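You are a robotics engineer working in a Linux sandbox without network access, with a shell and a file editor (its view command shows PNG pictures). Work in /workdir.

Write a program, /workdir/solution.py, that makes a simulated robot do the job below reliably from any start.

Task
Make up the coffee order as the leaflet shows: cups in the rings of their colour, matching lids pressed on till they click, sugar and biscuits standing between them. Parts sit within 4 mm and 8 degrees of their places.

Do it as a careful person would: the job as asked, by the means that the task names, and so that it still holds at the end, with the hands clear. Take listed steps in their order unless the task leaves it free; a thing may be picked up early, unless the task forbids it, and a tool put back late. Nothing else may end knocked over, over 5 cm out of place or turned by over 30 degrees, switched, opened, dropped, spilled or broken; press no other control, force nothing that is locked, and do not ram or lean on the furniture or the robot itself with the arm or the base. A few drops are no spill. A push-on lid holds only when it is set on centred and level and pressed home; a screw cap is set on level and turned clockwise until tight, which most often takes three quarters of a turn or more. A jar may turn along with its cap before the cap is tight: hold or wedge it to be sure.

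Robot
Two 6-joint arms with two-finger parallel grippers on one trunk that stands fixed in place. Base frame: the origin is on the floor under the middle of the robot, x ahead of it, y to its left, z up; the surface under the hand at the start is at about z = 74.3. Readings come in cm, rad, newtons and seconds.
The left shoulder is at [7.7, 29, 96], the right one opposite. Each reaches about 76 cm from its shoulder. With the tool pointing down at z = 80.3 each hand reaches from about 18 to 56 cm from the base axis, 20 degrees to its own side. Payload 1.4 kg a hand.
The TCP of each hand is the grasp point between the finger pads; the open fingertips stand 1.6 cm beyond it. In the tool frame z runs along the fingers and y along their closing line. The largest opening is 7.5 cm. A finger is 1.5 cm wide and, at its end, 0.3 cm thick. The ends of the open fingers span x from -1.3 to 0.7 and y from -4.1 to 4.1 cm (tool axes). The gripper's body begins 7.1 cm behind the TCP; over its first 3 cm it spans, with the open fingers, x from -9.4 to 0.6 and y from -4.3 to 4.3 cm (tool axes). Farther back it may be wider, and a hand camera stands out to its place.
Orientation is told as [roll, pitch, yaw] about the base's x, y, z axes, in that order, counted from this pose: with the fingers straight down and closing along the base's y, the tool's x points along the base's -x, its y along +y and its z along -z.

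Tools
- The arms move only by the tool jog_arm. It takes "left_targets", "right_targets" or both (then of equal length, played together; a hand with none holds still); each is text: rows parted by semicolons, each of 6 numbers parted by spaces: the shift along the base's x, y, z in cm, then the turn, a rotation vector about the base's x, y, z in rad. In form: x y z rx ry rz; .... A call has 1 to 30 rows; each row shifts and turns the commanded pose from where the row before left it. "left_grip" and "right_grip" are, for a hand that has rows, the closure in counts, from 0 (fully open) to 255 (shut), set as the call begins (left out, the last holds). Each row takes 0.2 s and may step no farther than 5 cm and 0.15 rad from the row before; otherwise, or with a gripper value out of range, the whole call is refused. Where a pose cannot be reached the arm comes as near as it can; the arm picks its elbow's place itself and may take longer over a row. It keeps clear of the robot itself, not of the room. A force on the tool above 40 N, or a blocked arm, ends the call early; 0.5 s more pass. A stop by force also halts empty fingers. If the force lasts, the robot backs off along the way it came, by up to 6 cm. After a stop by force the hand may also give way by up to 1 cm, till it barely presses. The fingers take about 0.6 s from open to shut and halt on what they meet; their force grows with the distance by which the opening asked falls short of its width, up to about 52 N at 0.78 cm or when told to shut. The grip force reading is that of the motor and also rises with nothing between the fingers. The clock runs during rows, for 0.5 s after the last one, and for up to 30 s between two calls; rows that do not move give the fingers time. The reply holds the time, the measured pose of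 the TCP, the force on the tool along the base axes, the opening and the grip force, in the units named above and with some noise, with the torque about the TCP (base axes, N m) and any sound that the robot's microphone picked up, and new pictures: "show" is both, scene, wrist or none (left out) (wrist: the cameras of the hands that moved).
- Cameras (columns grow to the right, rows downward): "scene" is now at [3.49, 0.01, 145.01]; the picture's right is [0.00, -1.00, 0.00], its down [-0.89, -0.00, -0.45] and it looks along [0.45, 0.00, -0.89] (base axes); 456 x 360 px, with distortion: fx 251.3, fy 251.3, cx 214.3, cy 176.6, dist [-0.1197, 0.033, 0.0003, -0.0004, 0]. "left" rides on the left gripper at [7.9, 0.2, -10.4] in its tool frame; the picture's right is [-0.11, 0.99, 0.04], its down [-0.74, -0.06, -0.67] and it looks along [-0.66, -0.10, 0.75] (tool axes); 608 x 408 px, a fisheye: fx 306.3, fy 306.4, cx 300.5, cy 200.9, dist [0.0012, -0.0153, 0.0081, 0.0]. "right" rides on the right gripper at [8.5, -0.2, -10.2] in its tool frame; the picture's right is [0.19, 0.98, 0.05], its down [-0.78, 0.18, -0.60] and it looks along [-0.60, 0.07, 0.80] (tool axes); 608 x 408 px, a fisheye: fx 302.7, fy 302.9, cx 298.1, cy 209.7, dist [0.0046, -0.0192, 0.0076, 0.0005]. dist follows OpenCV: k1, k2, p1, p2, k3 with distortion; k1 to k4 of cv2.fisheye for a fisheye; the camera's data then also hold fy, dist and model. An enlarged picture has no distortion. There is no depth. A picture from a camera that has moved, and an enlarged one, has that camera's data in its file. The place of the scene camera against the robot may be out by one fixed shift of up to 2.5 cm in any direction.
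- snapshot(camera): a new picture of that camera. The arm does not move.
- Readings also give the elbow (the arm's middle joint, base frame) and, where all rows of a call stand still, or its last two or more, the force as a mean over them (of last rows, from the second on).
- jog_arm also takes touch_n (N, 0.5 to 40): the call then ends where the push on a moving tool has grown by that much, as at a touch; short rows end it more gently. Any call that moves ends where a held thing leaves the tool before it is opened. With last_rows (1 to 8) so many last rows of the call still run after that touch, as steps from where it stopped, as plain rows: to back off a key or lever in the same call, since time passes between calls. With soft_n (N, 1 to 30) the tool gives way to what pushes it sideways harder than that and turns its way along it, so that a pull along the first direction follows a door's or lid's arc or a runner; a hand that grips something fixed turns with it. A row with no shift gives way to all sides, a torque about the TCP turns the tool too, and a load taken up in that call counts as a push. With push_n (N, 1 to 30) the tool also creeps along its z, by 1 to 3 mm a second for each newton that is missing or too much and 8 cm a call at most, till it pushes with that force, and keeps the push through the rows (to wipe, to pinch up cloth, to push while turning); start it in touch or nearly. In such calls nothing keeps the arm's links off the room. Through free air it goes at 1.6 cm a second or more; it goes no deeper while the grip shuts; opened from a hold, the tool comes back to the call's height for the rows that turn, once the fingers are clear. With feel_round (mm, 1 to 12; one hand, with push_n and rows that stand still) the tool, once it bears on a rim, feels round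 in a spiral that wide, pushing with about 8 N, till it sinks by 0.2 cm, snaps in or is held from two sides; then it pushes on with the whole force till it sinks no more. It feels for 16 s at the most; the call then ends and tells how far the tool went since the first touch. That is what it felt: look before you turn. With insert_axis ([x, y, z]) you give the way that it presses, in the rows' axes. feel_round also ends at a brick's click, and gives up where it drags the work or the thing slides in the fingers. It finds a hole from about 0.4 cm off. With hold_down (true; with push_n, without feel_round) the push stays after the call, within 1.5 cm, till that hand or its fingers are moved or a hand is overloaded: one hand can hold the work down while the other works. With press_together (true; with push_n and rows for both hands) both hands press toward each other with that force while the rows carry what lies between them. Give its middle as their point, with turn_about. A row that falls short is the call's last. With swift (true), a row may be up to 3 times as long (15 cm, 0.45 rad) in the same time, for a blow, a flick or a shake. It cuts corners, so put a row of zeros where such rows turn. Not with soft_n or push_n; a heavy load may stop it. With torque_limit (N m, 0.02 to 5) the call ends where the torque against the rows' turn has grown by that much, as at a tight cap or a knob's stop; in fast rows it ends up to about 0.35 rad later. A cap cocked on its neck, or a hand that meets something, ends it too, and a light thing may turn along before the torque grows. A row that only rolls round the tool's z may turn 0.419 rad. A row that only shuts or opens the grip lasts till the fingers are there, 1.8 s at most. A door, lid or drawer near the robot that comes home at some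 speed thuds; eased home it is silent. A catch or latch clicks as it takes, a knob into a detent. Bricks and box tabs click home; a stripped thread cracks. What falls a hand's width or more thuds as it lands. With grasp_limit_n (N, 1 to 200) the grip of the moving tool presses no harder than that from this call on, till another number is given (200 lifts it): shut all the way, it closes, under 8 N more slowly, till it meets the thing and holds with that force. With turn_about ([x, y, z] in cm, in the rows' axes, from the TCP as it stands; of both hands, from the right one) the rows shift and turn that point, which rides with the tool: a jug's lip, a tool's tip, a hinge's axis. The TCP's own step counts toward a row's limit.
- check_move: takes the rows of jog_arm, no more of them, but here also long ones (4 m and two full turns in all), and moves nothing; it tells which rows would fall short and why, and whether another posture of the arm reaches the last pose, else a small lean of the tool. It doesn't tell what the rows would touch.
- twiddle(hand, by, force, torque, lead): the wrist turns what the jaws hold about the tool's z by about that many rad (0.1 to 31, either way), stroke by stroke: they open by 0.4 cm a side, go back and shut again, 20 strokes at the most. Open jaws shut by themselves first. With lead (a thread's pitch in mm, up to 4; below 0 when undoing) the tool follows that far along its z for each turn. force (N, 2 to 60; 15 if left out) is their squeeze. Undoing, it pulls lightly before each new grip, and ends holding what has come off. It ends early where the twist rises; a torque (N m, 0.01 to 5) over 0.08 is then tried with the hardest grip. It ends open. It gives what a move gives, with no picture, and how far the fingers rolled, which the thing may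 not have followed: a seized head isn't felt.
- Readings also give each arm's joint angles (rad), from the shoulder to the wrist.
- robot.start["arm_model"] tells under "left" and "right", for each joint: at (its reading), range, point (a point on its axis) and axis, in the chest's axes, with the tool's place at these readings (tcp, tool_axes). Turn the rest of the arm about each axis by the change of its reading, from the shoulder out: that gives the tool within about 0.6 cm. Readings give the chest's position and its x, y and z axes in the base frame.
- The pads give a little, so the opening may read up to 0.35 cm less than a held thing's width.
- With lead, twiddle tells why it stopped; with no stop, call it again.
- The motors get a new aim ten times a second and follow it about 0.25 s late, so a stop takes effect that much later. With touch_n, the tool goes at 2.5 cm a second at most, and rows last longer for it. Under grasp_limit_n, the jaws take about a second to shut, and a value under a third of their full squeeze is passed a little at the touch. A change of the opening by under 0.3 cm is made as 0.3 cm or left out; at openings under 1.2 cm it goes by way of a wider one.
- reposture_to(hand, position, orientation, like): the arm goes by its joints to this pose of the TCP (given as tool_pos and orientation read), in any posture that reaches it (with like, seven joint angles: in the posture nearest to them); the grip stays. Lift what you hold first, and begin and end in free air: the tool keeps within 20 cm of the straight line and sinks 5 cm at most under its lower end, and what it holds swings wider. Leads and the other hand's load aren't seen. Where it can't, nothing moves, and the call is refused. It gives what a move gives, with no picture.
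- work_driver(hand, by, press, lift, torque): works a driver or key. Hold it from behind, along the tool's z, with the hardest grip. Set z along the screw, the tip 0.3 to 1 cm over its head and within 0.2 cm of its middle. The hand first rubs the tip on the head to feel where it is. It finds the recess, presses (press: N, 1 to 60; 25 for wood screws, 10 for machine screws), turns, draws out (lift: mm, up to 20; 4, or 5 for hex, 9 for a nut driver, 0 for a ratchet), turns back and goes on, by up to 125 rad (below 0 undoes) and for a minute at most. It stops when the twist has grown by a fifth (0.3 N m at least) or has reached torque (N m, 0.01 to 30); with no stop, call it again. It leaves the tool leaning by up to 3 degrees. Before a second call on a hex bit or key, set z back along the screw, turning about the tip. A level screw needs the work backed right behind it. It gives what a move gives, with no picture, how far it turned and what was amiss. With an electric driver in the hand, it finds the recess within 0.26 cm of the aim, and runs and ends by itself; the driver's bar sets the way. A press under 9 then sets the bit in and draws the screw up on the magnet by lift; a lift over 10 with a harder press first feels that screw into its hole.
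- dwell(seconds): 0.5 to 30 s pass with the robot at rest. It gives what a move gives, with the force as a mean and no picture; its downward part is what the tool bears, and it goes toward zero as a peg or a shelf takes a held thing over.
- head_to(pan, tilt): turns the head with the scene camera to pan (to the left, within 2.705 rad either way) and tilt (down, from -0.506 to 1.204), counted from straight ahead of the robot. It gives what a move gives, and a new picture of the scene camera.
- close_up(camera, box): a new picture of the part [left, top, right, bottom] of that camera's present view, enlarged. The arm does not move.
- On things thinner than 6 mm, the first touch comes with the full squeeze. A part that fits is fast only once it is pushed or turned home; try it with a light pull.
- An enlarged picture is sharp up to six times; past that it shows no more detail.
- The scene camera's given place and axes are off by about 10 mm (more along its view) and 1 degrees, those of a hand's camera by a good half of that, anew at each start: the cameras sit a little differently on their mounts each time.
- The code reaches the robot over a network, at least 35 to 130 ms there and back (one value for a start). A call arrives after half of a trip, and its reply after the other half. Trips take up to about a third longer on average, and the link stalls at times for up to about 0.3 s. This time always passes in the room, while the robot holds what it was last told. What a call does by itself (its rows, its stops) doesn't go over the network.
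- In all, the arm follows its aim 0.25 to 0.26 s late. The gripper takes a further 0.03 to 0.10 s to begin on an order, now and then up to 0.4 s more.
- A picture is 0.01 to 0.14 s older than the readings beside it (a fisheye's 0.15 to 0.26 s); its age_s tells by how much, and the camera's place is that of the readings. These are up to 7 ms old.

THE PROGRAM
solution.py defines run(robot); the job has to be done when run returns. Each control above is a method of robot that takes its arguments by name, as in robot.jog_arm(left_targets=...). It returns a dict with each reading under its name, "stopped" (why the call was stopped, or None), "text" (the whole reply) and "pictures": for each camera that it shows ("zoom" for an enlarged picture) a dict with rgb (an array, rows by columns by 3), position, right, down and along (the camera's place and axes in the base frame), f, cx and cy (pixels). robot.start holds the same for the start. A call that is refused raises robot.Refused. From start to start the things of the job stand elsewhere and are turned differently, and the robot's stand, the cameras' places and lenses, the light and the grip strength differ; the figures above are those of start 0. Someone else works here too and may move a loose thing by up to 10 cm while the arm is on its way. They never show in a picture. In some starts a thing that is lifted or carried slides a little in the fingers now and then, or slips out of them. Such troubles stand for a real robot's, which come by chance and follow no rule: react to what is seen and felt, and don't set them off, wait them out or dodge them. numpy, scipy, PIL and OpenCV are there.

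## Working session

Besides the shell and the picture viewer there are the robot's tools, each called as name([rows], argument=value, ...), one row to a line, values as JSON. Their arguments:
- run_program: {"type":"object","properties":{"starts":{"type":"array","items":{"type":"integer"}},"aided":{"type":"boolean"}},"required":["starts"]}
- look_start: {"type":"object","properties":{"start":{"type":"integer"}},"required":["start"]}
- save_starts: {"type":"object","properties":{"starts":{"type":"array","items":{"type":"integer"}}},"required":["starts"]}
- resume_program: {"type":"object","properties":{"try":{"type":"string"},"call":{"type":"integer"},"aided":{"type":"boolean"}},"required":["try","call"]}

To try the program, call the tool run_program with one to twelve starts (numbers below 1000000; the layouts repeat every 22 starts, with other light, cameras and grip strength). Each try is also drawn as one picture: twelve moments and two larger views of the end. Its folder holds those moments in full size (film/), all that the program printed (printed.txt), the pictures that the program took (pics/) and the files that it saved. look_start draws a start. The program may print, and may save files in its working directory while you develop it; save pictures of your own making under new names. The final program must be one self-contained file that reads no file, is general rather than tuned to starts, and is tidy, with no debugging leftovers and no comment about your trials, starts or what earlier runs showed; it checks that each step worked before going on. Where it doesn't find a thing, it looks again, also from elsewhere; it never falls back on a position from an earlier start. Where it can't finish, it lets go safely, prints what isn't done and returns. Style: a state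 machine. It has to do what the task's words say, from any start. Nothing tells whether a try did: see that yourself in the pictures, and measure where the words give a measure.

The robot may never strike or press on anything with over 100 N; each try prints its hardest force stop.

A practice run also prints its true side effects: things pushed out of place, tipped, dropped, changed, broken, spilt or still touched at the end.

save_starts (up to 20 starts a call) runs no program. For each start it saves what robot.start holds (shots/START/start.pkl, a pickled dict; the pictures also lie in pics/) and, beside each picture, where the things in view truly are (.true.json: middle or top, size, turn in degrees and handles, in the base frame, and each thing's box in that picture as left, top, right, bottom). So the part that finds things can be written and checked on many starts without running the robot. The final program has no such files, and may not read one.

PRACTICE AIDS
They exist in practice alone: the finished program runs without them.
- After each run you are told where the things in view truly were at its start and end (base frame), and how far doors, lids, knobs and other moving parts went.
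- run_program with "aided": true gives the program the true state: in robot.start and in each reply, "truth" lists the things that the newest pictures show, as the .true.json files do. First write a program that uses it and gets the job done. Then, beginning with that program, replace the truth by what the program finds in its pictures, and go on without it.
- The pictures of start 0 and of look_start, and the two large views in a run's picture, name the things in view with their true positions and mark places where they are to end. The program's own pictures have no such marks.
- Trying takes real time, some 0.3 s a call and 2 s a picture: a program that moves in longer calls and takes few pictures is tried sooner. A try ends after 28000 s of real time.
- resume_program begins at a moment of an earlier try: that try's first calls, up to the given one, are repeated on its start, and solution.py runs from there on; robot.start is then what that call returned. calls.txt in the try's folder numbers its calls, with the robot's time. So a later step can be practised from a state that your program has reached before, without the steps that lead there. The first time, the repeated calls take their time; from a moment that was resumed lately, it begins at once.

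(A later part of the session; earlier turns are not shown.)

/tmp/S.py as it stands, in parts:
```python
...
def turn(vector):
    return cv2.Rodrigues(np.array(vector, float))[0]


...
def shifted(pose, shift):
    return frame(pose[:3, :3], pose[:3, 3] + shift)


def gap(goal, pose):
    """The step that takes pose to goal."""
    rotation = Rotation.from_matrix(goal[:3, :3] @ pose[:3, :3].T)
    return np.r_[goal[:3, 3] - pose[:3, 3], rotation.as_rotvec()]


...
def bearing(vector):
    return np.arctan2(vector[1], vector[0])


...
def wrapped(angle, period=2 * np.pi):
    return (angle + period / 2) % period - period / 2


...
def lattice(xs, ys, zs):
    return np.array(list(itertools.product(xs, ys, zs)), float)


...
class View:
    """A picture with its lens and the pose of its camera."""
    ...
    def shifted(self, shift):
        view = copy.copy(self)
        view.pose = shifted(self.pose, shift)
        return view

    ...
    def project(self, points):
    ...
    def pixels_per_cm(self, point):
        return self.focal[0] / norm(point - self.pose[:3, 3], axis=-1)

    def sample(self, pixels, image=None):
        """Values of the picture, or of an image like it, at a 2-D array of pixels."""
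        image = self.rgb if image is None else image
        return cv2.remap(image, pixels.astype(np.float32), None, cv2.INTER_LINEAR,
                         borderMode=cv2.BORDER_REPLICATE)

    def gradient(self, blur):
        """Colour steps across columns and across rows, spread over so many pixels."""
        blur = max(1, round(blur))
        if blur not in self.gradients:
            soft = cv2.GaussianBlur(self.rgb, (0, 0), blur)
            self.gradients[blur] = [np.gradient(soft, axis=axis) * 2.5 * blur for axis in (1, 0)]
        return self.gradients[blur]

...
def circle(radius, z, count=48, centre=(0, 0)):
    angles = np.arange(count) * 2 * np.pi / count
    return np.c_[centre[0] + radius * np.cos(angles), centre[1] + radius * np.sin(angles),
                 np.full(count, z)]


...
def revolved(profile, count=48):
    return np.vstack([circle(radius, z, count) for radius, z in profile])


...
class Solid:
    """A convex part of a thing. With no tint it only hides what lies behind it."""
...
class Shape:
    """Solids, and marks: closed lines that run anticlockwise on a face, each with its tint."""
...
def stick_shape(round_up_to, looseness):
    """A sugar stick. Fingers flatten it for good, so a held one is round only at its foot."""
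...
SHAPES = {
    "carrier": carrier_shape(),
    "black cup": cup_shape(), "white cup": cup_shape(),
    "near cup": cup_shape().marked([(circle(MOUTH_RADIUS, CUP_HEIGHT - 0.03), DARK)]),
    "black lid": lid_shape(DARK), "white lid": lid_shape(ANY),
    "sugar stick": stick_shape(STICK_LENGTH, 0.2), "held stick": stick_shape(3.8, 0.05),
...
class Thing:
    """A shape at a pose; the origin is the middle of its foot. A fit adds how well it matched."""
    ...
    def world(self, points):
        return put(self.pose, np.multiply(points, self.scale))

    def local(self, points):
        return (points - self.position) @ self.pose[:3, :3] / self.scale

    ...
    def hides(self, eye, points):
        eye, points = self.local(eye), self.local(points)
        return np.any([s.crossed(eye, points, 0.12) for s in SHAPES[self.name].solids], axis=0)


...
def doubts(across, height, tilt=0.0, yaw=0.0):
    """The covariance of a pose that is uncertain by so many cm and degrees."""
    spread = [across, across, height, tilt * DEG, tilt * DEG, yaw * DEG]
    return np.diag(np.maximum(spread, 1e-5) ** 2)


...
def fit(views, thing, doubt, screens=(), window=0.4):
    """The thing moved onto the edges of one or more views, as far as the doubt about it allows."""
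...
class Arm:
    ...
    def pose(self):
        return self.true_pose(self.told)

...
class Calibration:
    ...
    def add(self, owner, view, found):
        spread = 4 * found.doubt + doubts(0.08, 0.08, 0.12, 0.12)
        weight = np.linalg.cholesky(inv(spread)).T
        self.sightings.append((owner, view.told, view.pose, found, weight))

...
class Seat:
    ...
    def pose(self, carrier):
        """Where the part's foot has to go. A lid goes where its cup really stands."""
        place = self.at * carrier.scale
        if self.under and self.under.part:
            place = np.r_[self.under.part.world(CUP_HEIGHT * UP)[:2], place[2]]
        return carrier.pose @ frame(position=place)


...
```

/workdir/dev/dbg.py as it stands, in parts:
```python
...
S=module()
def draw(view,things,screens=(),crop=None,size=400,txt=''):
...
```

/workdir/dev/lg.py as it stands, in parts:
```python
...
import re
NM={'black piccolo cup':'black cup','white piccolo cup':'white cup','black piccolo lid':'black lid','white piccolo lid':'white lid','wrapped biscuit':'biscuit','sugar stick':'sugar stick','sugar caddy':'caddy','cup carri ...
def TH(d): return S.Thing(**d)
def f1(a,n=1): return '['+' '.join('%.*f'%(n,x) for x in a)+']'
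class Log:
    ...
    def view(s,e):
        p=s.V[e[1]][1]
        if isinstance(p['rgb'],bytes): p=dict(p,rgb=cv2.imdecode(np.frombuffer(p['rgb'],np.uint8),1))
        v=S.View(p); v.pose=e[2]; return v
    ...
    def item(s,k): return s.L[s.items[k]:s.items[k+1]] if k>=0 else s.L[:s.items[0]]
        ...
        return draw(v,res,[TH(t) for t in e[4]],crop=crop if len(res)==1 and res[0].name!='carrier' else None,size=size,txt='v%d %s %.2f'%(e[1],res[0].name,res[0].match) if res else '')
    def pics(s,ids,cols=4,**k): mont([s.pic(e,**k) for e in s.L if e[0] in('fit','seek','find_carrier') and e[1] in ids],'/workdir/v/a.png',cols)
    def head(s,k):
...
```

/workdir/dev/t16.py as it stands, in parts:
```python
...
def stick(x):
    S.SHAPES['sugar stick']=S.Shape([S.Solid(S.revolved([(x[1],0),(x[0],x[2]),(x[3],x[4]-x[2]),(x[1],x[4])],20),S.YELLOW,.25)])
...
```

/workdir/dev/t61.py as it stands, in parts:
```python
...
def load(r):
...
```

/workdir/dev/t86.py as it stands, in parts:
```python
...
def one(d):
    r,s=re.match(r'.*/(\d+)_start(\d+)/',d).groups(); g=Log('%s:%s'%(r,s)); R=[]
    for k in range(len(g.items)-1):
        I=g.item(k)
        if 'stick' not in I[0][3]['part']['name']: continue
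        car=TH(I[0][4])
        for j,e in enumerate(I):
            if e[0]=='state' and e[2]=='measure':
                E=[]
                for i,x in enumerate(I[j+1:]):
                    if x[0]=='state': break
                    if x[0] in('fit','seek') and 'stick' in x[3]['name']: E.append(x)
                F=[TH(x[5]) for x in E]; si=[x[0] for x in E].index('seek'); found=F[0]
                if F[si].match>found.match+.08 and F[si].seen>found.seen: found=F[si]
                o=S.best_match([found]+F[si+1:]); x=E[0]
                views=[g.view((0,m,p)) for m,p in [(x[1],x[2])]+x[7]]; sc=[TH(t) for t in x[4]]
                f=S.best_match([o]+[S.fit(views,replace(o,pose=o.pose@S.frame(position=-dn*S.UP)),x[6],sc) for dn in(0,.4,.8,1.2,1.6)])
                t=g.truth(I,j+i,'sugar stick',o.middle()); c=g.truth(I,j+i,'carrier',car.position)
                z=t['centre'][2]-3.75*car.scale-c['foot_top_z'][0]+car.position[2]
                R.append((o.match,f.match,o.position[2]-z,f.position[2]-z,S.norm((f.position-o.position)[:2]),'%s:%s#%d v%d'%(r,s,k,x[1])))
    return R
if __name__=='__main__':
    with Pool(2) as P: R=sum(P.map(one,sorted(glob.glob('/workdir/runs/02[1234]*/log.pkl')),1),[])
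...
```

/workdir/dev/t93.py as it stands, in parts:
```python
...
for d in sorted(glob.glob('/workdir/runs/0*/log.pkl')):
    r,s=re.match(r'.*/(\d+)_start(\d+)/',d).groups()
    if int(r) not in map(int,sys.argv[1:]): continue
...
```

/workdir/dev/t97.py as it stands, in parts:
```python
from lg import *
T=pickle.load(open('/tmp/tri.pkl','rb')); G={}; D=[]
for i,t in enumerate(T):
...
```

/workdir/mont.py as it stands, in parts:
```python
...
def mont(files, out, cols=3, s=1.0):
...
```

```bash
cd /workdir/dev; export OMP_NUM_THREADS=1; cat > t94.py <<'E'
from lg import *
T=[]
for d in sorted(glob.glob('/workdir/runs/027*/log.pkl')):
    r,s=re.match(r'.*/(\d+)_start(\d+)/',d).groups(); g=Log('%s:%s'%(r,s)); calls={e[1]:e for e in g.L if e[0]=='call'}
    for k in range(len(g.items)-1):
        for e in g.item(k):
            if e[0]=='trial':
                for st in e[4]:
                    st['pics']=[g.V[i][1] for i in st['views']]
                    A=calls[st['call']][4].get('truth',[])+calls[st['call']-1][4].get('truth',[])
                    c=[t for t in A if t['name']=='cup carrier']; ss=[t for t in A if 'stick' in t['name']]
                    if c: car=c[0]
                    t=min(ss,key=lambda t:S.norm(np.subtract(t['centre'],car['centre'])[:2])); top=car['foot_top_z'][1]
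                    st['truth']=(2*t['centre'][2]-t['top_z']-top,t['top_z']-top,t)
                T.append(dict(id='%s#%d'%(s,k),stride=e[1],off=e[2],ang=e[3],steps=e[4],state=g.item(k)[0]))
pickle.dump(T,open('/tmp/tri.pkl','wb'))
E
python3 t94.py; cat > t95.py <<'E'
from lg import *
T=pickle.load(open('/tmp/tri.pkl','rb')); out=[]
for i,t in enumerate(T):
    s=t['steps']; ov=np.array([x['over'] for x in s]); seen=np.array([x['seen'] for x in s]); lag=np.array([x['lag'][2] for x in s])
    R=S.turn(-S.bearing(s[0]['tool'][:3,2])*S.UP); seen=seen@R.T
    at=lambda h:np.array([np.interp(-h,-ov,seen[:,j]) for j in (0,1)])
    tf=np.array([x['truth'][0]-x['over'] for x in s]); L=np.array([x['truth'][1]-x['truth'][0] for x in s])/s[0]['hang']['scale']
    out.append('%d %s %s e%.1f lag%.0f tf%.0f>%.0f L%.1f'%(i,t['id'],f1(100*at(0),0),ov[-1],100*lag[-1],100*tf[ov>.1].mean(),100*(tf[-1]-tf[ov>.1].mean()),L[ov>.1].mean()))
for a,b in zip(out[::2],out[1::2]): print(a,'|',b)
E
python3 t95.py
```

```text
0 12#0 [24 1] e-1.0 lag60 tf-4>62 L7.6 | 1 12#0 [1 -0] e-0.8 lag48 tf-22>37 L7.5
2 12#0 [26 -0] e-0.6 lag33 tf-19>22 L7.4 | 3 12#0 [-1 1] e-0.3 lag30 tf-32>16 L7.6
4 12#0 [-9 8] e-0.7 lag51 tf-18>27 L7.4 | 5 12#0 [25 8] e-0.6 lag48 tf-26>27 L7.4
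6 12#0 [-13 -2] e-1.2 lag15 tf-20>-8 L7.4 | 7 12#0 [3 -6] e-0.4 lag63 tf-31>20 L7.4
8 12#0 [-2 -2] e-0.4 lag27 tf-27>14 L7.4 | 9 12#0 [-9 1] e-0.8 lag72 tf-26>38 L7.4
10 12#0 [-7 -1] e-0.8 lag36 tf-29>35 L7.4 | 11 14#0 [2 3] e-1.1 lag6 tf-5>-1 L7.6
12 14#0 [6 -2] e-1.3 lag3 tf-3>1 L7.6 | 13 14#0 [-2 -7] e-1.5 lag3 tf-4>-1 L7.6
14 14#0 [-2 -1] e-1.2 lag6 tf-3>-0 L7.5 | 15 14#0 [-8 -6] e-1.1 lag3 tf-5>-1 L7.6
16 14#0 [-3 -12] e-1.4 lag6 tf-4>3 L7.6 | 17 14#0 [-0 2] e-1.3 lag3 tf-6>1 L7.6
18 14#0 [-4 -14] e-1.4 lag15 tf-0>19 L7.5 | 19 14#0 [-4 3] e-1.2 lag3 tf-8>-6 L7.3
20 14#1 [-2 -4] e-1.1 lag0 tf-330>174 L7.2 | 21 14#1 [-5 -1] e-1.3 lag0 tf-345>201 L7.2
22 14#1 [6 1] e-0.7 lag30 tf-333>137 L7.2 | 23 14#1 [4 2] e-1.4 lag3 tf-333>207 L7.2
24 14#1 [-5 -10] e-1.4 lag0 tf-326>198 L7.2 | 25 14#1 [-9 2] e-1.3 lag0 tf-277>142 L7.3
26 14#1 [9 4] e-1.9 lag0 tf-329>245 L7.2 | 27 14#1 [-0 11] e-0.4 lag75 tf-102>-123 L7.5
28 14#1 [-0 -2] e-1.2 lag0 tf-325>177 L7.2 | 29 16#0 [-13 2] e-1.5 lag-3 tf-3>1 L7.5
30 16#0 [1 2] e-1.3 lag-12 tf1>-5 L7.5 | 31 16#0 [-1 -6] e-1.3 lag18 tf-3>14 L7.6
32 16#0 [-8 2] e-1.5 lag-9 tf1>-1 L7.5 | 33 16#0 [4 0] e-0.8 lag69 tf-4>38 L7.6
34 16#0 [11 -4] e-0.7 lag45 tf-4>21 L7.4 | 35 16#0 [34 1] e-0.9 lag33 tf-11>60 L7.4
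36 16#0 [24 -19] e-1.0 lag27 tf-32>53 L7.3 | 37 16#0 [-8 -1] e-0.6 lag72 tf-28>27 L7.1
38 16#0 [4 0] e-1.2 lag3 tf-34>1 L7.2 | 39 200#0 [1 -2] e-1.2 lag-9 tf-9>-0 L7.6
40 200#0 [-5 -1] e-1.1 lag-3 tf-9>-1 L7.6 | 41 200#0 [14 1] e-1.4 lag9 tf-5>29 L7.5
42 200#0 [-1 3] e-1.2 lag-6 tf-20>-11 L7.2 | 43 200#0 [-4 -7] e-1.1 lag0 tf-19>-20 L7.2
44 200#0 [-11 -13] e-1.5 lag0 tf-25>12 L7.3 | 45 200#0 [-0 -1] e-1.2 lag-6 tf-32>2 L7.2
46 200#0 [-25 11] e-0.9 lag81 tf-24>46 L7.2 | 47 200#0 [4 -4] e-1.2 lag-6 tf-47>-6 L7.1
48 200#1 [0 -6] e-0.4 lag45 tf-38>25 L7.0 | 49 200#1 [-9 -3] e-0.9 lag78 tf-44>36 L7.0
50 200#1 [4 3] e-0.4 lag75 tf-42>7 L7.0 | 51 200#1 [-1 -9] e-0.4 lag36 tf-52>16 L7.0
52 200#1 [10 -7] e-0.4 lag39 tf-48>11 L7.0 | 53 200#1 [-13 -11] e-1.2 lag36 tf-45>69 L7.0
54 200#1 [-4 1] e-0.8 lag42 tf-51>39 L6.9 | 55 200#1 [10 16] e-0.3 lag33 tf-49>42 L6.9
56 200#1 [-4 -3] e-1.3 lag-9 tf-58>-2 L6.9 | 57 223#0 [3 0] e-1.2 lag-3 tf6>0 L7.4
58 223#0 [1 -1] e-1.2 lag3 tf5>-2 L7.4 | 59 223#0 [-5 -11] e-1.2 lag6 tf8>-5 L7.4
60 223#0 [-6 1] e-1.2 lag0 tf4>-0 L7.4 | 61 223#0 [-4 -6] e-1.1 lag3 tf5>-4 L7.4
62 223#0 [2 13] e-1.3 lag0 tf3>-12 L7.4 | 63 223#0 [5 3] e-1.2 lag0 tf4>8 L7.4
64 223#0 [-3 -15] e-1.4 lag6 tf2>3 L7.4 | 65 223#0 [1 -3] e-1.5 lag3 tf4>6 L7.4
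66 223#1 [5 1] e-1.2 lag-3 tf-81>86 L7.4 | 67 223#1 [8 -4] e-0.8 lag51 tf-6>44 L7.6
68 223#1 [-13 -8] e-0.2 lag30 tf-28>30 L7.4 | 69 223#1 [-0 -1] e-0.3 lag72 tf-12>-188 L7.4
70 223#1 [-2 7] e-1.4 lag-15 tf-10>-9 L7.4 | 71 223#1 [-3 7] e-1.3 lag6 tf-102>96 L7.3
72 223#1 [-2 -3] e-0.7 lag72 tf-95>107 L7.4 | 73 223#1 [-11 -14] e-0.8 lag81 tf-17>44 L7.4
74 223#1 [-8 3] e-0.6 lag78 tf-157>170 L7.3 | 75 223#1 [-10 9] e-1.3 lag9 tf-186>85 L7.2
76 95#0 [-1 -3] e-1.3 lag0 tf-6>4 L7.5 | 77 95#0 [-4 4] e-1.5 lag6 tf-10>-9 L7.5
78 95#0 [-9 -2] e-1.3 lag3 tf-11>-10 L7.5 | 79 95#0 [16 3] e-0.3 lag27 tf-9>13 L7.5
80 95#0 [-16 -6] e-0.6 lag51 tf-8>23 L7.5 | 81 95#0 [-13 -8] e-0.8 lag54 tf-18>25 L7.4
82 95#0 [-2 -4] e-1.1 lag3 tf-25>-2 L7.4 | 83 95#0 [16 -11] e-0.4 lag27 tf-23>15 L7.4
84 95#0 [-6 2] e-1.2 lag9 tf-19>-14 L7.3 | 85 95#1 [-9 -5] e-1.2 lag60 tf-188>266 L7.3
86 95#1 [-7 -2] e-1.4 lag3 tf-257>238 L7.3 | 87 95#1 [-2 0] e-1.3 lag27 tf-335>377 L7.2
```

```bash
cd /workdir/dev; export OMP_NUM_THREADS=1; cat > t99.py <<'E'
from lg import *
T=pickle.load(open('/tmp/tri.pkl','rb'))
def views(x):
    out=[]
    for p,P in zip(x['pics'],x['poses']):
        v=S.View(dict(p,rgb=cv2.imdecode(np.frombuffer(p['rgb'],np.uint8),1))); v.pose=P.copy(); out.append(v)
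    return out
if __name__=='__main__':
  ims=[]
  for i in map(int,sys.argv[1:]):
    s=T[i]['steps'][-7:]; s=[s[0]]*(7-len(s))+s
    for c in (0,1):
        for x in s:
            v=views(x)[c]; car=TH(x['carrier']); seen=S.fit(v,car,S.doubts(.3,0),[TH(x['hang'])],window=.5); v.pose=S.shifted(v.pose,car.position-seen.position)
            hole=x['goal'][:3,3]+2.6*car.scale*S.UP; u=v.project(hole); k=55/v.pixels_per_cm(hole)
            I=cv2.warpAffine(np.clip(v.rgb,0,255).astype(np.uint8)[...,::-1],np.array([[k,0,90-k*u[0]],[0,k,45-k*u[1]]]),(180,190),flags=cv2.INTER_CUBIC)
            cv2.putText(I,'%d %.2f'%(i,x['over']),(2,12),0,.4,(255,255,255),1); ims.append(I)
  mont(ims,'/workdir/v/a.png',7)
E
python3 t99.py 33 67 1
```

```text
(no output)
```

View /workdir/v/a.png

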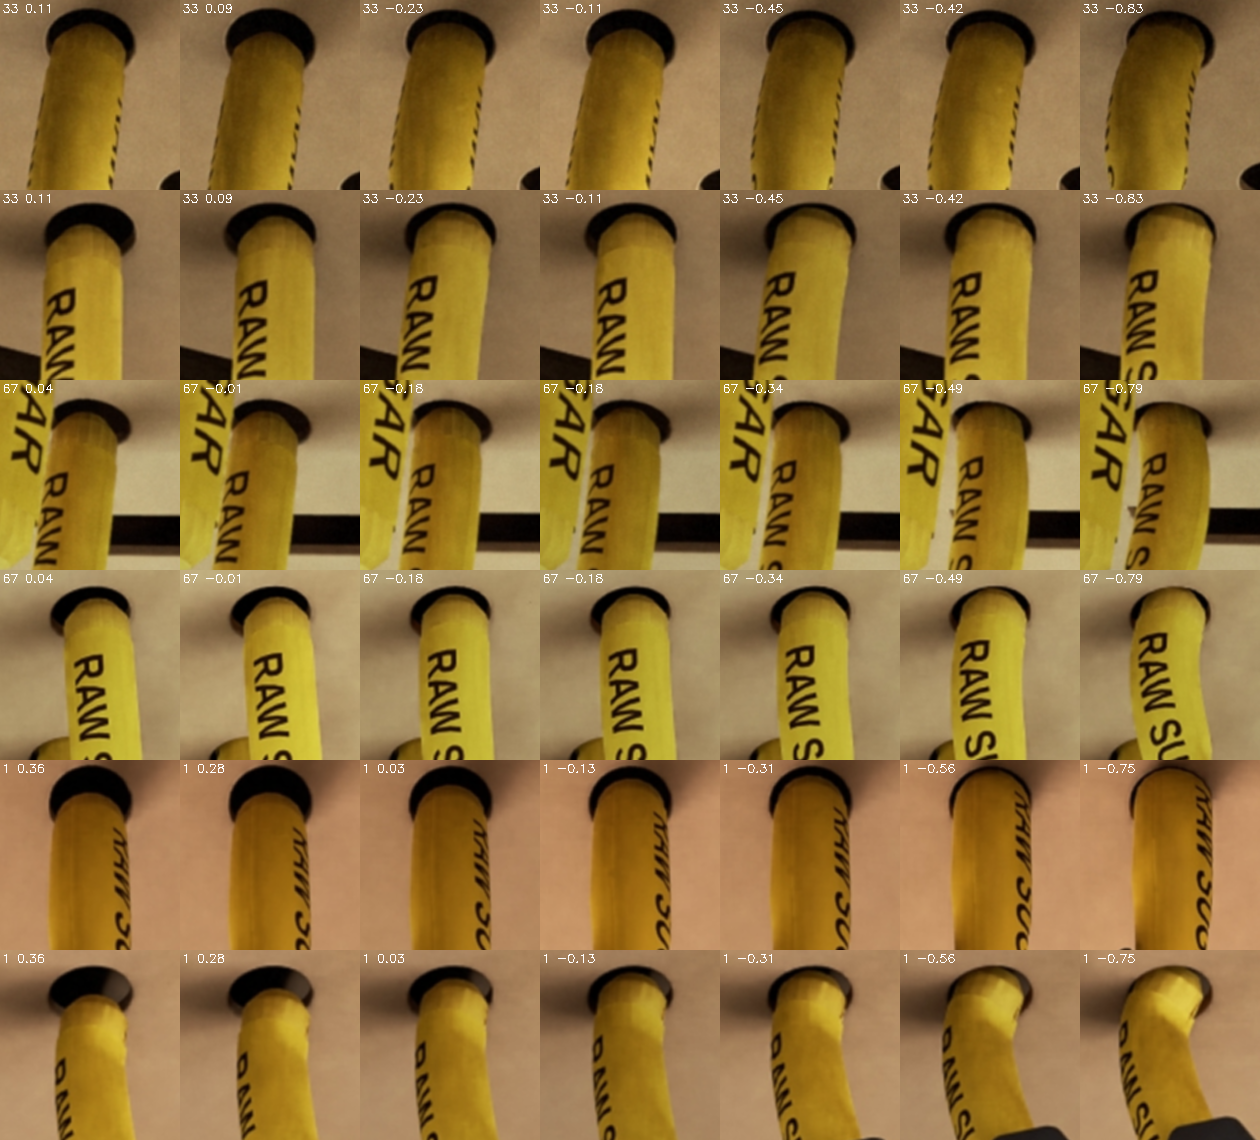

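```bash
cd /workdir/dev; export OMP_NUM_THREADS=1; cat > t100.py <<'E'
from t99 import *
def unroll(view,stick,screens,lo=0.5,hi=3.8):
    eye,heights=view.pose[:3,3],np.arange(lo,hi,.03)
    angles=S.bearing(stick.local(eye))+np.arange(-60,61,4)*S.DEG
    z,a,r=S.lattice(heights,angles,(S.STICK_RADIUS,)).T
    P=stick.world(np.c_[r*np.cos(a),r*np.sin(a),z]); red=view.sample(view.project(P)[None])[0,:,0]
    red[np.any([s.hides(eye,P) for s in screens],axis=0)]=np.nan
    return np.log(red+20).reshape(len(heights),-1)
OUT=[]
for i,t in enumerate(T):
    rec=[]
    for x in t['steps']:
        V=views(x); car=TH(x['carrier']); part=TH(x['hang']); sc=[TH(a) for a in x['screens']]
        if t['id'] in('14#1','223#1','95#1'): sc.append(S.Thing('sugar stick',S.shifted(x['goal'],2*(car.position-x['goal'][:3,3])*(1,1,0)),car.scale))
        for v in V:
            seen=S.fit(v,car,S.doubts(.3,0),sc+[part],window=.5); v.pose=S.shifted(v.pose,car.position-seen.position)
        f=S.fit(V,part,S.doubts(.15,.001,2),sc+[car],window=.5)
        rec.append(dict(over=x['over'],found=f.pose,match=f.match,hang=part.pose,goal=x['goal'],tool=x['tool'],poses=[v.pose for v in V],prints=[unroll(v,f,sc+[car]) for v in V],lag=x['lag']))
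    OUT.append(rec)
pickle.dump(OUT,open('/tmp/tri2.pkl','wb'))
E
time python3 t100.py; cat > t101.py <<'E'
from lg import *
O=pickle.load(open('/tmp/tri2.pkl','rb'))
def lag(A,B,lo,hi):
    a,b=int((lo-.5)/.03),int((hi-.5)/.03); sc=0
    for old,new in zip(A,B):
        old,new=[np.nan_to_num(np.gradient(p,axis=0)) for p in(old,new)]
        sc=sc+cv2.matchTemplate(new[a-5:b+17],old[a:b,3:-3],cv2.TM_CCORR).max(axis=1)
    return (sc.argmax()-5)*3
if __name__=='__main__':
  for i in map(int,sys.argv[1:]):
    r=O[i]; ref=[x for x in r if x['over']>.2][-1]
    print(i,' '.join('%.0f:%d/%d/%.0f'%(-100*x['over'],lag(ref['prints'],x['prints'],.9,2.2),lag(ref['prints'],x['prints'],1.2,3.2),np.degrees(S.norm(S.gap(x['found'],ref['found'])[3:5]-S.gap(x['hang'],ref['hang'])[3:5]))) for x in r if x['over']<.2))
E
python3 t101.py 11 12 15 16 20 23 24 29 30 32 39 40 57 59 62 64 66 76 77 78; echo; python3 t101.py 0 1 3 18 22 26 27 31 33 34 41 46 67 68 72 79 80 85
```

```text
11 -16:0/3/0 6:-3/0/1 12:0/0/1 13:0/0/1 39:0/0/1 49:0/0/1 80:0/0/1 114:0/0/1
12 -9:3/3/0 18:3/3/0 39:0/0/0 66:0/0/0 91:0/0/0 128:3/0/0
15 20:-3/-3/2 23:0/0/1 51:0/0/1 63:0/0/2 113:0/0/1
16 -7:0/0/0 8:3/3/1 32:0/0/1 66:0/0/2 108:0/0/1 139:0/0/0
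20 -20:0/0/1 13:0/0/0 8:0/0/1 24:-3/-3/0 33:0/0/1 45:0/0/0 85:0/0/0 115:0/0/0
23 -16:0/0/0 -6:0/0/1 23:3/0/0 52:3/3/1 73:3/3/1 108:0/3/0 144:3/3/1
24 2:0/0/0 3:3/0/0 19:3/0/1 31:0/0/1 34:0/0/0 46:3/3/3 80:3/0/2 142:0/0/1
29 -3:-3/-3/0 10:0/0/0 11:0/0/0 5:0/0/1 11:0/0/1 31:-3/0/0 47:0/0/0 72:3/3/1 109:0/0/0 148:0/0/1
30 -5:3/3/0 21:3/3/0 34:0/0/0 53:0/3/0 94:0/0/0 126:3/3/0
32 11:0/0/0 8:0/0/1 47:0/0/0 69:0/0/0 100:0/0/0 150:3/3/1
39 -5:0/0/1 -4:0/0/1 9:0/3/1 20:0/3/1 32:0/3/1 50:0/3/1 76:3/3/1 120:0/0/1
40 -4:-3/-3/0 20:0/0/1 41:0/0/1 74:0/0/0 111:3/3/0
57 15:-3/-3/0 29:-3/0/1 48:0/0/0 83:0/0/0 116:-3/0/1
59 -19:0/0/0 10:-3/-3/1 21:-3/-3/1 44:0/0/1 76:-3/-3/1 123:0/0/1
62 -6:0/0/0 -1:0/3/0 13:-3/-3/1 28:0/0/1 41:-6/-3/1 76:-3/0/1 98:-3/-3/0 131:0/0/1
64 -12:-3/-3/0 -8:-3/-3/0 10:-3/-3/0 20:0/0/0 48:-3/-3/1 79:0/0/1 101:0/0/1 135:0/0/0
66 -8:3/0/1 12:0/0/0 30:0/0/0 70:3/3/1 89:0/0/1 125:6/6/1
76 -15:0/0/0 17:0/0/0 55:0/3/1 72:0/0/0 127:0/0/0
77 -7:-3/-3/1 -3:-3/-3/0 4:-3/-3/1 15:-3/-3/0 26:-3/-3/1 41:0/0/1 78:-3/-3/1 103:-3/-3/1 151:0/-3/0
78 5:0/0/1 30:0/0/1 60:0/0/1 92:0/0/0 129:0/0/0

0 -19:-3/-3/0 26:-3/-6/3 47:6/0/3 35:12/9/1 61:12/9/2 94:15/15/2 98:18/-6/1
1 -3:-3/0/0 13:-3/0/1 31:3/6/1 56:-9/9/1 75:-3/15/1
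3 -9:0/3/0 3:0/3/1 36:3/6/1 34:3/12/1
18 5:6/6/1 33:15/12/1 52:24/21/1 81:39/36/1 99:45/45/2 139:30/30/1
22 -19:0/0/0 -7:3/3/0 2:6/6/0 9:9/9/0 28:15/12/0 26:18/18/0 41:24/21/1 51:30/24/1 74:42/39/2
26 1:0/0/1 -8:3/3/1 4:3/3/1 18:9/9/0 26:12/12/0 31:15/15/1 34:18/18/1 48:21/21/1 73:30/30/2 92:12/12/1 186:36/6/1
27 -15:0/0/1 10:6/6/1 12:12/9/1 30:21/18/1 45:30/30/2
31 -19:0/0/0 7:0/0/1 16:0/0/0 51:0/3/0 71:0/0/1 93:0/0/0 131:0/0/1
33 -11:-6/-6/1 -11:-3/0/0 -9:-3/-3/0 23:3/0/3 11:3/3/1 45:12/6/3 42:18/12/1 83:33/45/2
34 -0:0/0/0 14:3/3/1 18:6/3/0 47:15/12/0 68:24/36/1
41 -18:0/0/0 -14:3/3/0 5:3/3/1 5:3/3/1 18:6/6/3 44:24/21/3 70:36/33/2 92:45/51/3 143:27/27/1
46 -2:3/3/0 12:12/12/1 19:21/24/2 45:36/39/2 67:27/30/1 92:27/24/1
67 -17:0/0/0 -19:0/0/1 -4:0/0/1 1:0/0/0 18:9/9/2 18:9/9/1 34:9/9/2 49:15/12/3 79:30/27/3
68 -14:24/24/2 -6:-3/-3/1 22:12/12/1
72 -9:6/6/0 12:9/9/1 22:15/12/0 30:18/15/1 49:21/18/1 72:24/24/2
79 -12:0/0/0 -1:0/0/1 -11:3/3/0 11:6/6/6 15:9/9/1 19:12/12/1 35:18/15/2
80 7:3/0/2 16:9/6/2 26:9/6/3 56:30/42/1
85 -3:3/3/0 11:6/6/1 28:9/9/3 74:39/30/1 59:36/36/1 117:51/27/2
real	1m9.253s
user	1m8.163s
sys	0m0.935s
```

```bash
cd /workdir/dev; export OMP_NUM_THREADS=1; cat > t102.py <<'E'
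from t99 import *
from t101 import lag,O
from dataclasses import replace
S.SHAPES['foot stick']=S.stick_shape(2.0,.03); S.SHAPES['toe stick']=S.stick_shape(1.5,.03)
S.SHAPES['hole']=S.Shape([S.Solid(S.revolved([(.7,-1),(.7,0)],8))],[(S.circle(.7,0,40),S.DARK)],.02)
OUT=[]
for i,t in enumerate(T):
    r=O[i]; ref=[x for x in r if x['over']>.2][-1]
    L=[lag(ref['prints'],x['prints'],1.0,3.0) for x in r if x['over']<-.25]
    caught=(max(L,default=99)>=9) or t['steps'][-1]['over']>-1
    ov=np.array([x['over'] for x in t['steps']]); rec=[]
    j=np.argmax(ov<-.02)
    for x in t['steps'][j-1:j+1]:
        V=views(x); car=TH(x['carrier']); part=TH(x['hang']); sc=[TH(a) for a in x['screens']]; R=S.turn(-S.bearing(x['tool'][:3,2])*S.UP); res=[]
        if t['id'] in('14#1','223#1','95#1'): sc.append(S.Thing('sugar stick',S.shifted(x['goal'],2*(car.position-x['goal'][:3,3])*(1,1,0)),car.scale))
        hole=S.Thing('hole',S.shifted(x['goal'],2.6*car.scale*x['goal'][:3,2]),car.scale)
        for ref_,win,d in((car,.5,.3),(hole,.15,.1)):
            for v in V:
                seen=S.fit(v,ref_,S.doubts(d,0),sc+[part],window=win); v.pose=S.shifted(v.pose,ref_.position-seen.position)
            part=f=S.fit(V,part,S.doubts(.15,.001,2),sc+[car],window=.5); res.append(R@(f.position-hole.position))
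            for nm in('foot stick','toe stick'):
                f2=S.fit(V,replace(f,name=nm),S.doubts(.15,.1,6),sc+[car],window=.3); res.append(R@(f2.world(.2*S.UP)-hole.position))
        rec.append(res)
    OUT.append((i,t['id'],caught,np.array(rec),ov[j-1:j+1]))
pickle.dump(OUT,open('/tmp/tri3.pkl','wb'))
ims=[]
for m in range(6):
    I=np.full((420,420,3),255,np.uint8); cv2.circle(I,(210,210),70,(200,200,200)); cv2.drawMarker(I,(210,210),(0,0,0)); first={}
    for i,id_,c,rec,ov in OUT:
        p=rec[1,m,:2]*700+210; fresh=id_ not in first and id_!='200#1'
        if c: first[id_]=1
        cv2.circle(I,(int(p[0]),int(p[1])),4,(0,0,255) if c else (0,160,0),-1 if fresh else 1,cv2.LINE_AA)
        if c: cv2.putText(I,str(i),(int(p[0])+5,int(p[1])),0,.3,(0,0,0),1)
    cv2.putText(I,['all','foot','toe'][m%3]+[' carrier',' hole'][m//3],(3,14),0,.5,(0,0,0),1); ims.append(I)
mont(ims,'/workdir/v/a.png',3)
E
time python3 t102.py
```

```text
real	0m20.441s
user	0m20.032s
sys	0m0.370s
```

View /workdir/v/a.png

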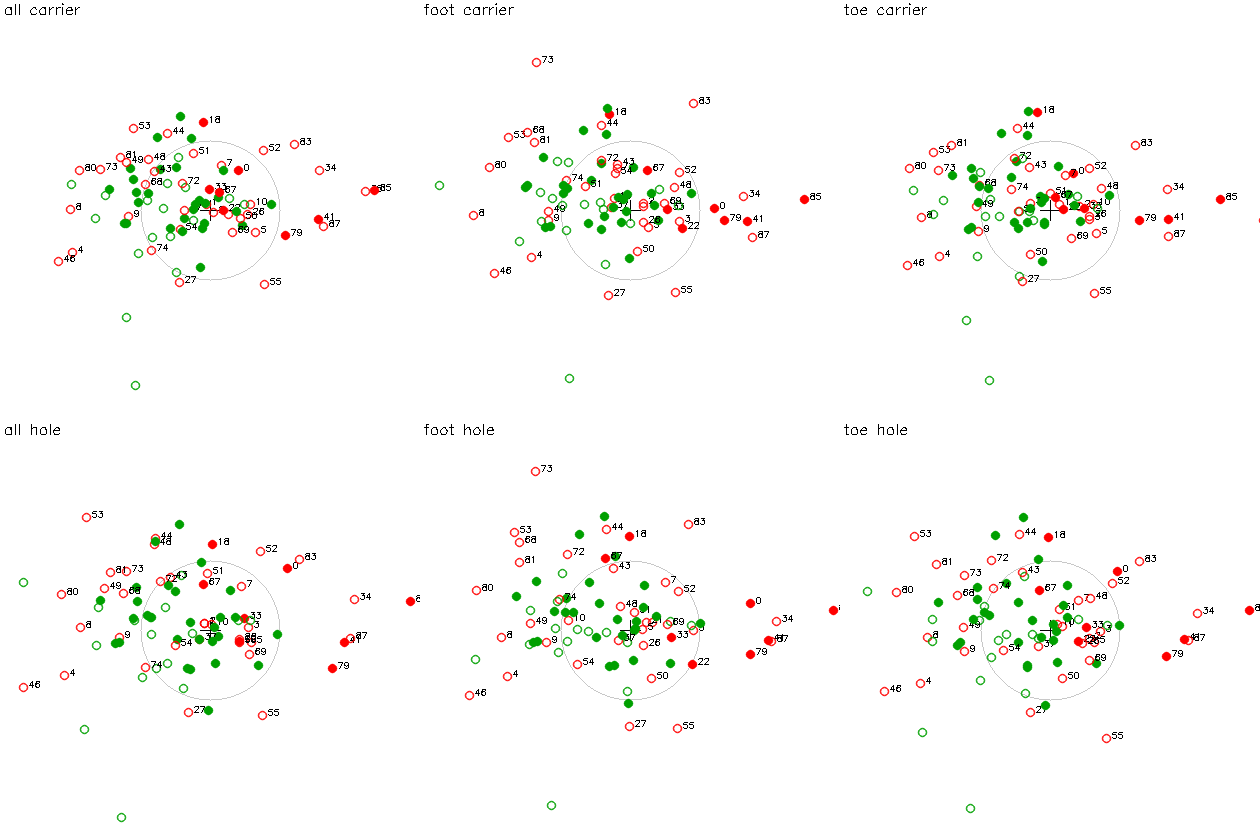

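```bash
cd /workdir/dev; export OMP_NUM_THREADS=1; cat > t103.py <<'E'
from t99 import *
from dataclasses import replace
S.SHAPES['foot stick']=S.stick_shape(2.0,.03)
S.SHAPES['hole']=S.Shape([S.Solid(S.revolved([(.7,-1),(.7,0)],8))],[(S.circle(.7,0,40),S.DARK)],.02)
Q=pickle.load(open('/tmp/tri3.pkl','rb')); import collections; G=collections.defaultdict(list); H=collections.defaultdict(list); ims=[]; done=set()
for (i,id_,c,_,_),t in zip(Q,T):
    if c: continue
    for x in t['steps']:
        if not -.9<x['over']<-.15: continue
        V=views(x); car=TH(x['carrier']); part=TH(x['hang']); sc=[TH(a) for a in x['screens']]; R=S.turn(-S.bearing(x['tool'][:3,2])*S.UP)
        if t['id'] in('14#1','223#1','95#1'): sc.append(S.Thing('sugar stick',S.shifted(x['goal'],2*(car.position-x['goal'][:3,3])*(1,1,0)),car.scale))
        hole=S.Thing('hole',S.shifted(x['goal'],2.6*car.scale*x['goal'][:3,2]),car.scale); res=[]; sh=[]
        for ref_,win,d in((car,.5,.3),(hole,.15,.1)):
            for v in V:
                seen=S.fit(v,ref_,S.doubts(d,0),sc+[part],window=win); v.pose=S.shifted(v.pose,ref_.position-seen.position); sh.append((seen.position-ref_.position)@v.pose[:3,:2])
            part=f=S.fit(V,part,S.doubts(.15,.001,2),sc+[car],window=.5)
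            f2=S.fit(V,replace(f,name='foot stick'),S.doubts(.15,.01,6),sc+[car],window=.3); res.append((R@(f2.world(-x['over']*S.UP)-hole.position))[:2])
        G[id_].append(res); H[id_].append(np.ravel(sh[2:]))
        if id_ not in done and len(ims)<12:
            done.add(id_)
            for v in V: ims.append(draw(v,[hole,f2],sc,crop=1.2,size=260,txt='%s %.0f'%(id_,np.degrees(S.wrapped(S.bearing(hole.position-v.pose[:3,3])-S.bearing(x['tool'][:3,2]))))))
for k,v in G.items():
    v=100*np.array(v); print(k,len(v),'car x',f1(np.quantile(v[:,0,0],[0,.5,1]),0),'y',f1(np.quantile(v[:,0,1],[0,.5,1]),0),'hole x',f1(np.quantile(v[:,1,0],[0,.5,1]),0),'y',f1(np.quantile(v[:,1,1],[0,.5,1]),0),'hole-car',f1(100*np.mean(H[k],0),0))
mont(ims,'/workdir/v/a.png',6)
E
python3 t103.py
```

```text
12#0 4 car x [-11 -6 26] y [-9 -3 -0] hole x [-12 -3 31] y [-11 -4 -0] hole-car [0 -2 -2 -1]
14#0 25 car x [-14 1 12] y [-11 -2 17] hole x [-16 1 11] y [-11 -2 22] hole-car [-1 -1 1 -0]
14#1 23 car x [-14 0 15] y [-11 0 11] hole x [-14 0 14] y [-10 -0 9] hole-car [-0 0 0 0]
16#0 14 car x [-21 -1 6] y [-13 2 4] hole x [-23 -1 10] y [-15 2 4] hole-car [0 -1 -0 -1]
200#0 18 car x [-9 -1 10] y [-21 -2 3] hole x [-12 -2 9] y [-23 -1 3] hole-car [-0 -1 -0 -1]
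200#1 5 car x [-26 -8 14] y [-6 -4 -3] hole x [-31 -3 12] y [-8 -5 -4] hole-car [-0 -1 -1 -1]
223#0 26 car x [-10 0 9] y [-13 -1 16] hole x [-11 1 8] y [-15 -1 19] hole-car [-1 -1 1 -1]
223#1 12 car x [-16 -2 9] y [-3 4 11] hole x [-22 -5 12] y [-4 4 11] hole-car [0 -0 1 -1]
95#0 14 car x [-10 -1 11] y [-10 1 6] hole x [-10 -0 11] y [-9 1 8] hole-car [-1 -1 1 -1]
95#1 5 car x [-13 -5 10] y [-1 -0 1] hole x [-15 -6 13] y [-4 -1 2] hole-car [1 -1 0 -1]
```

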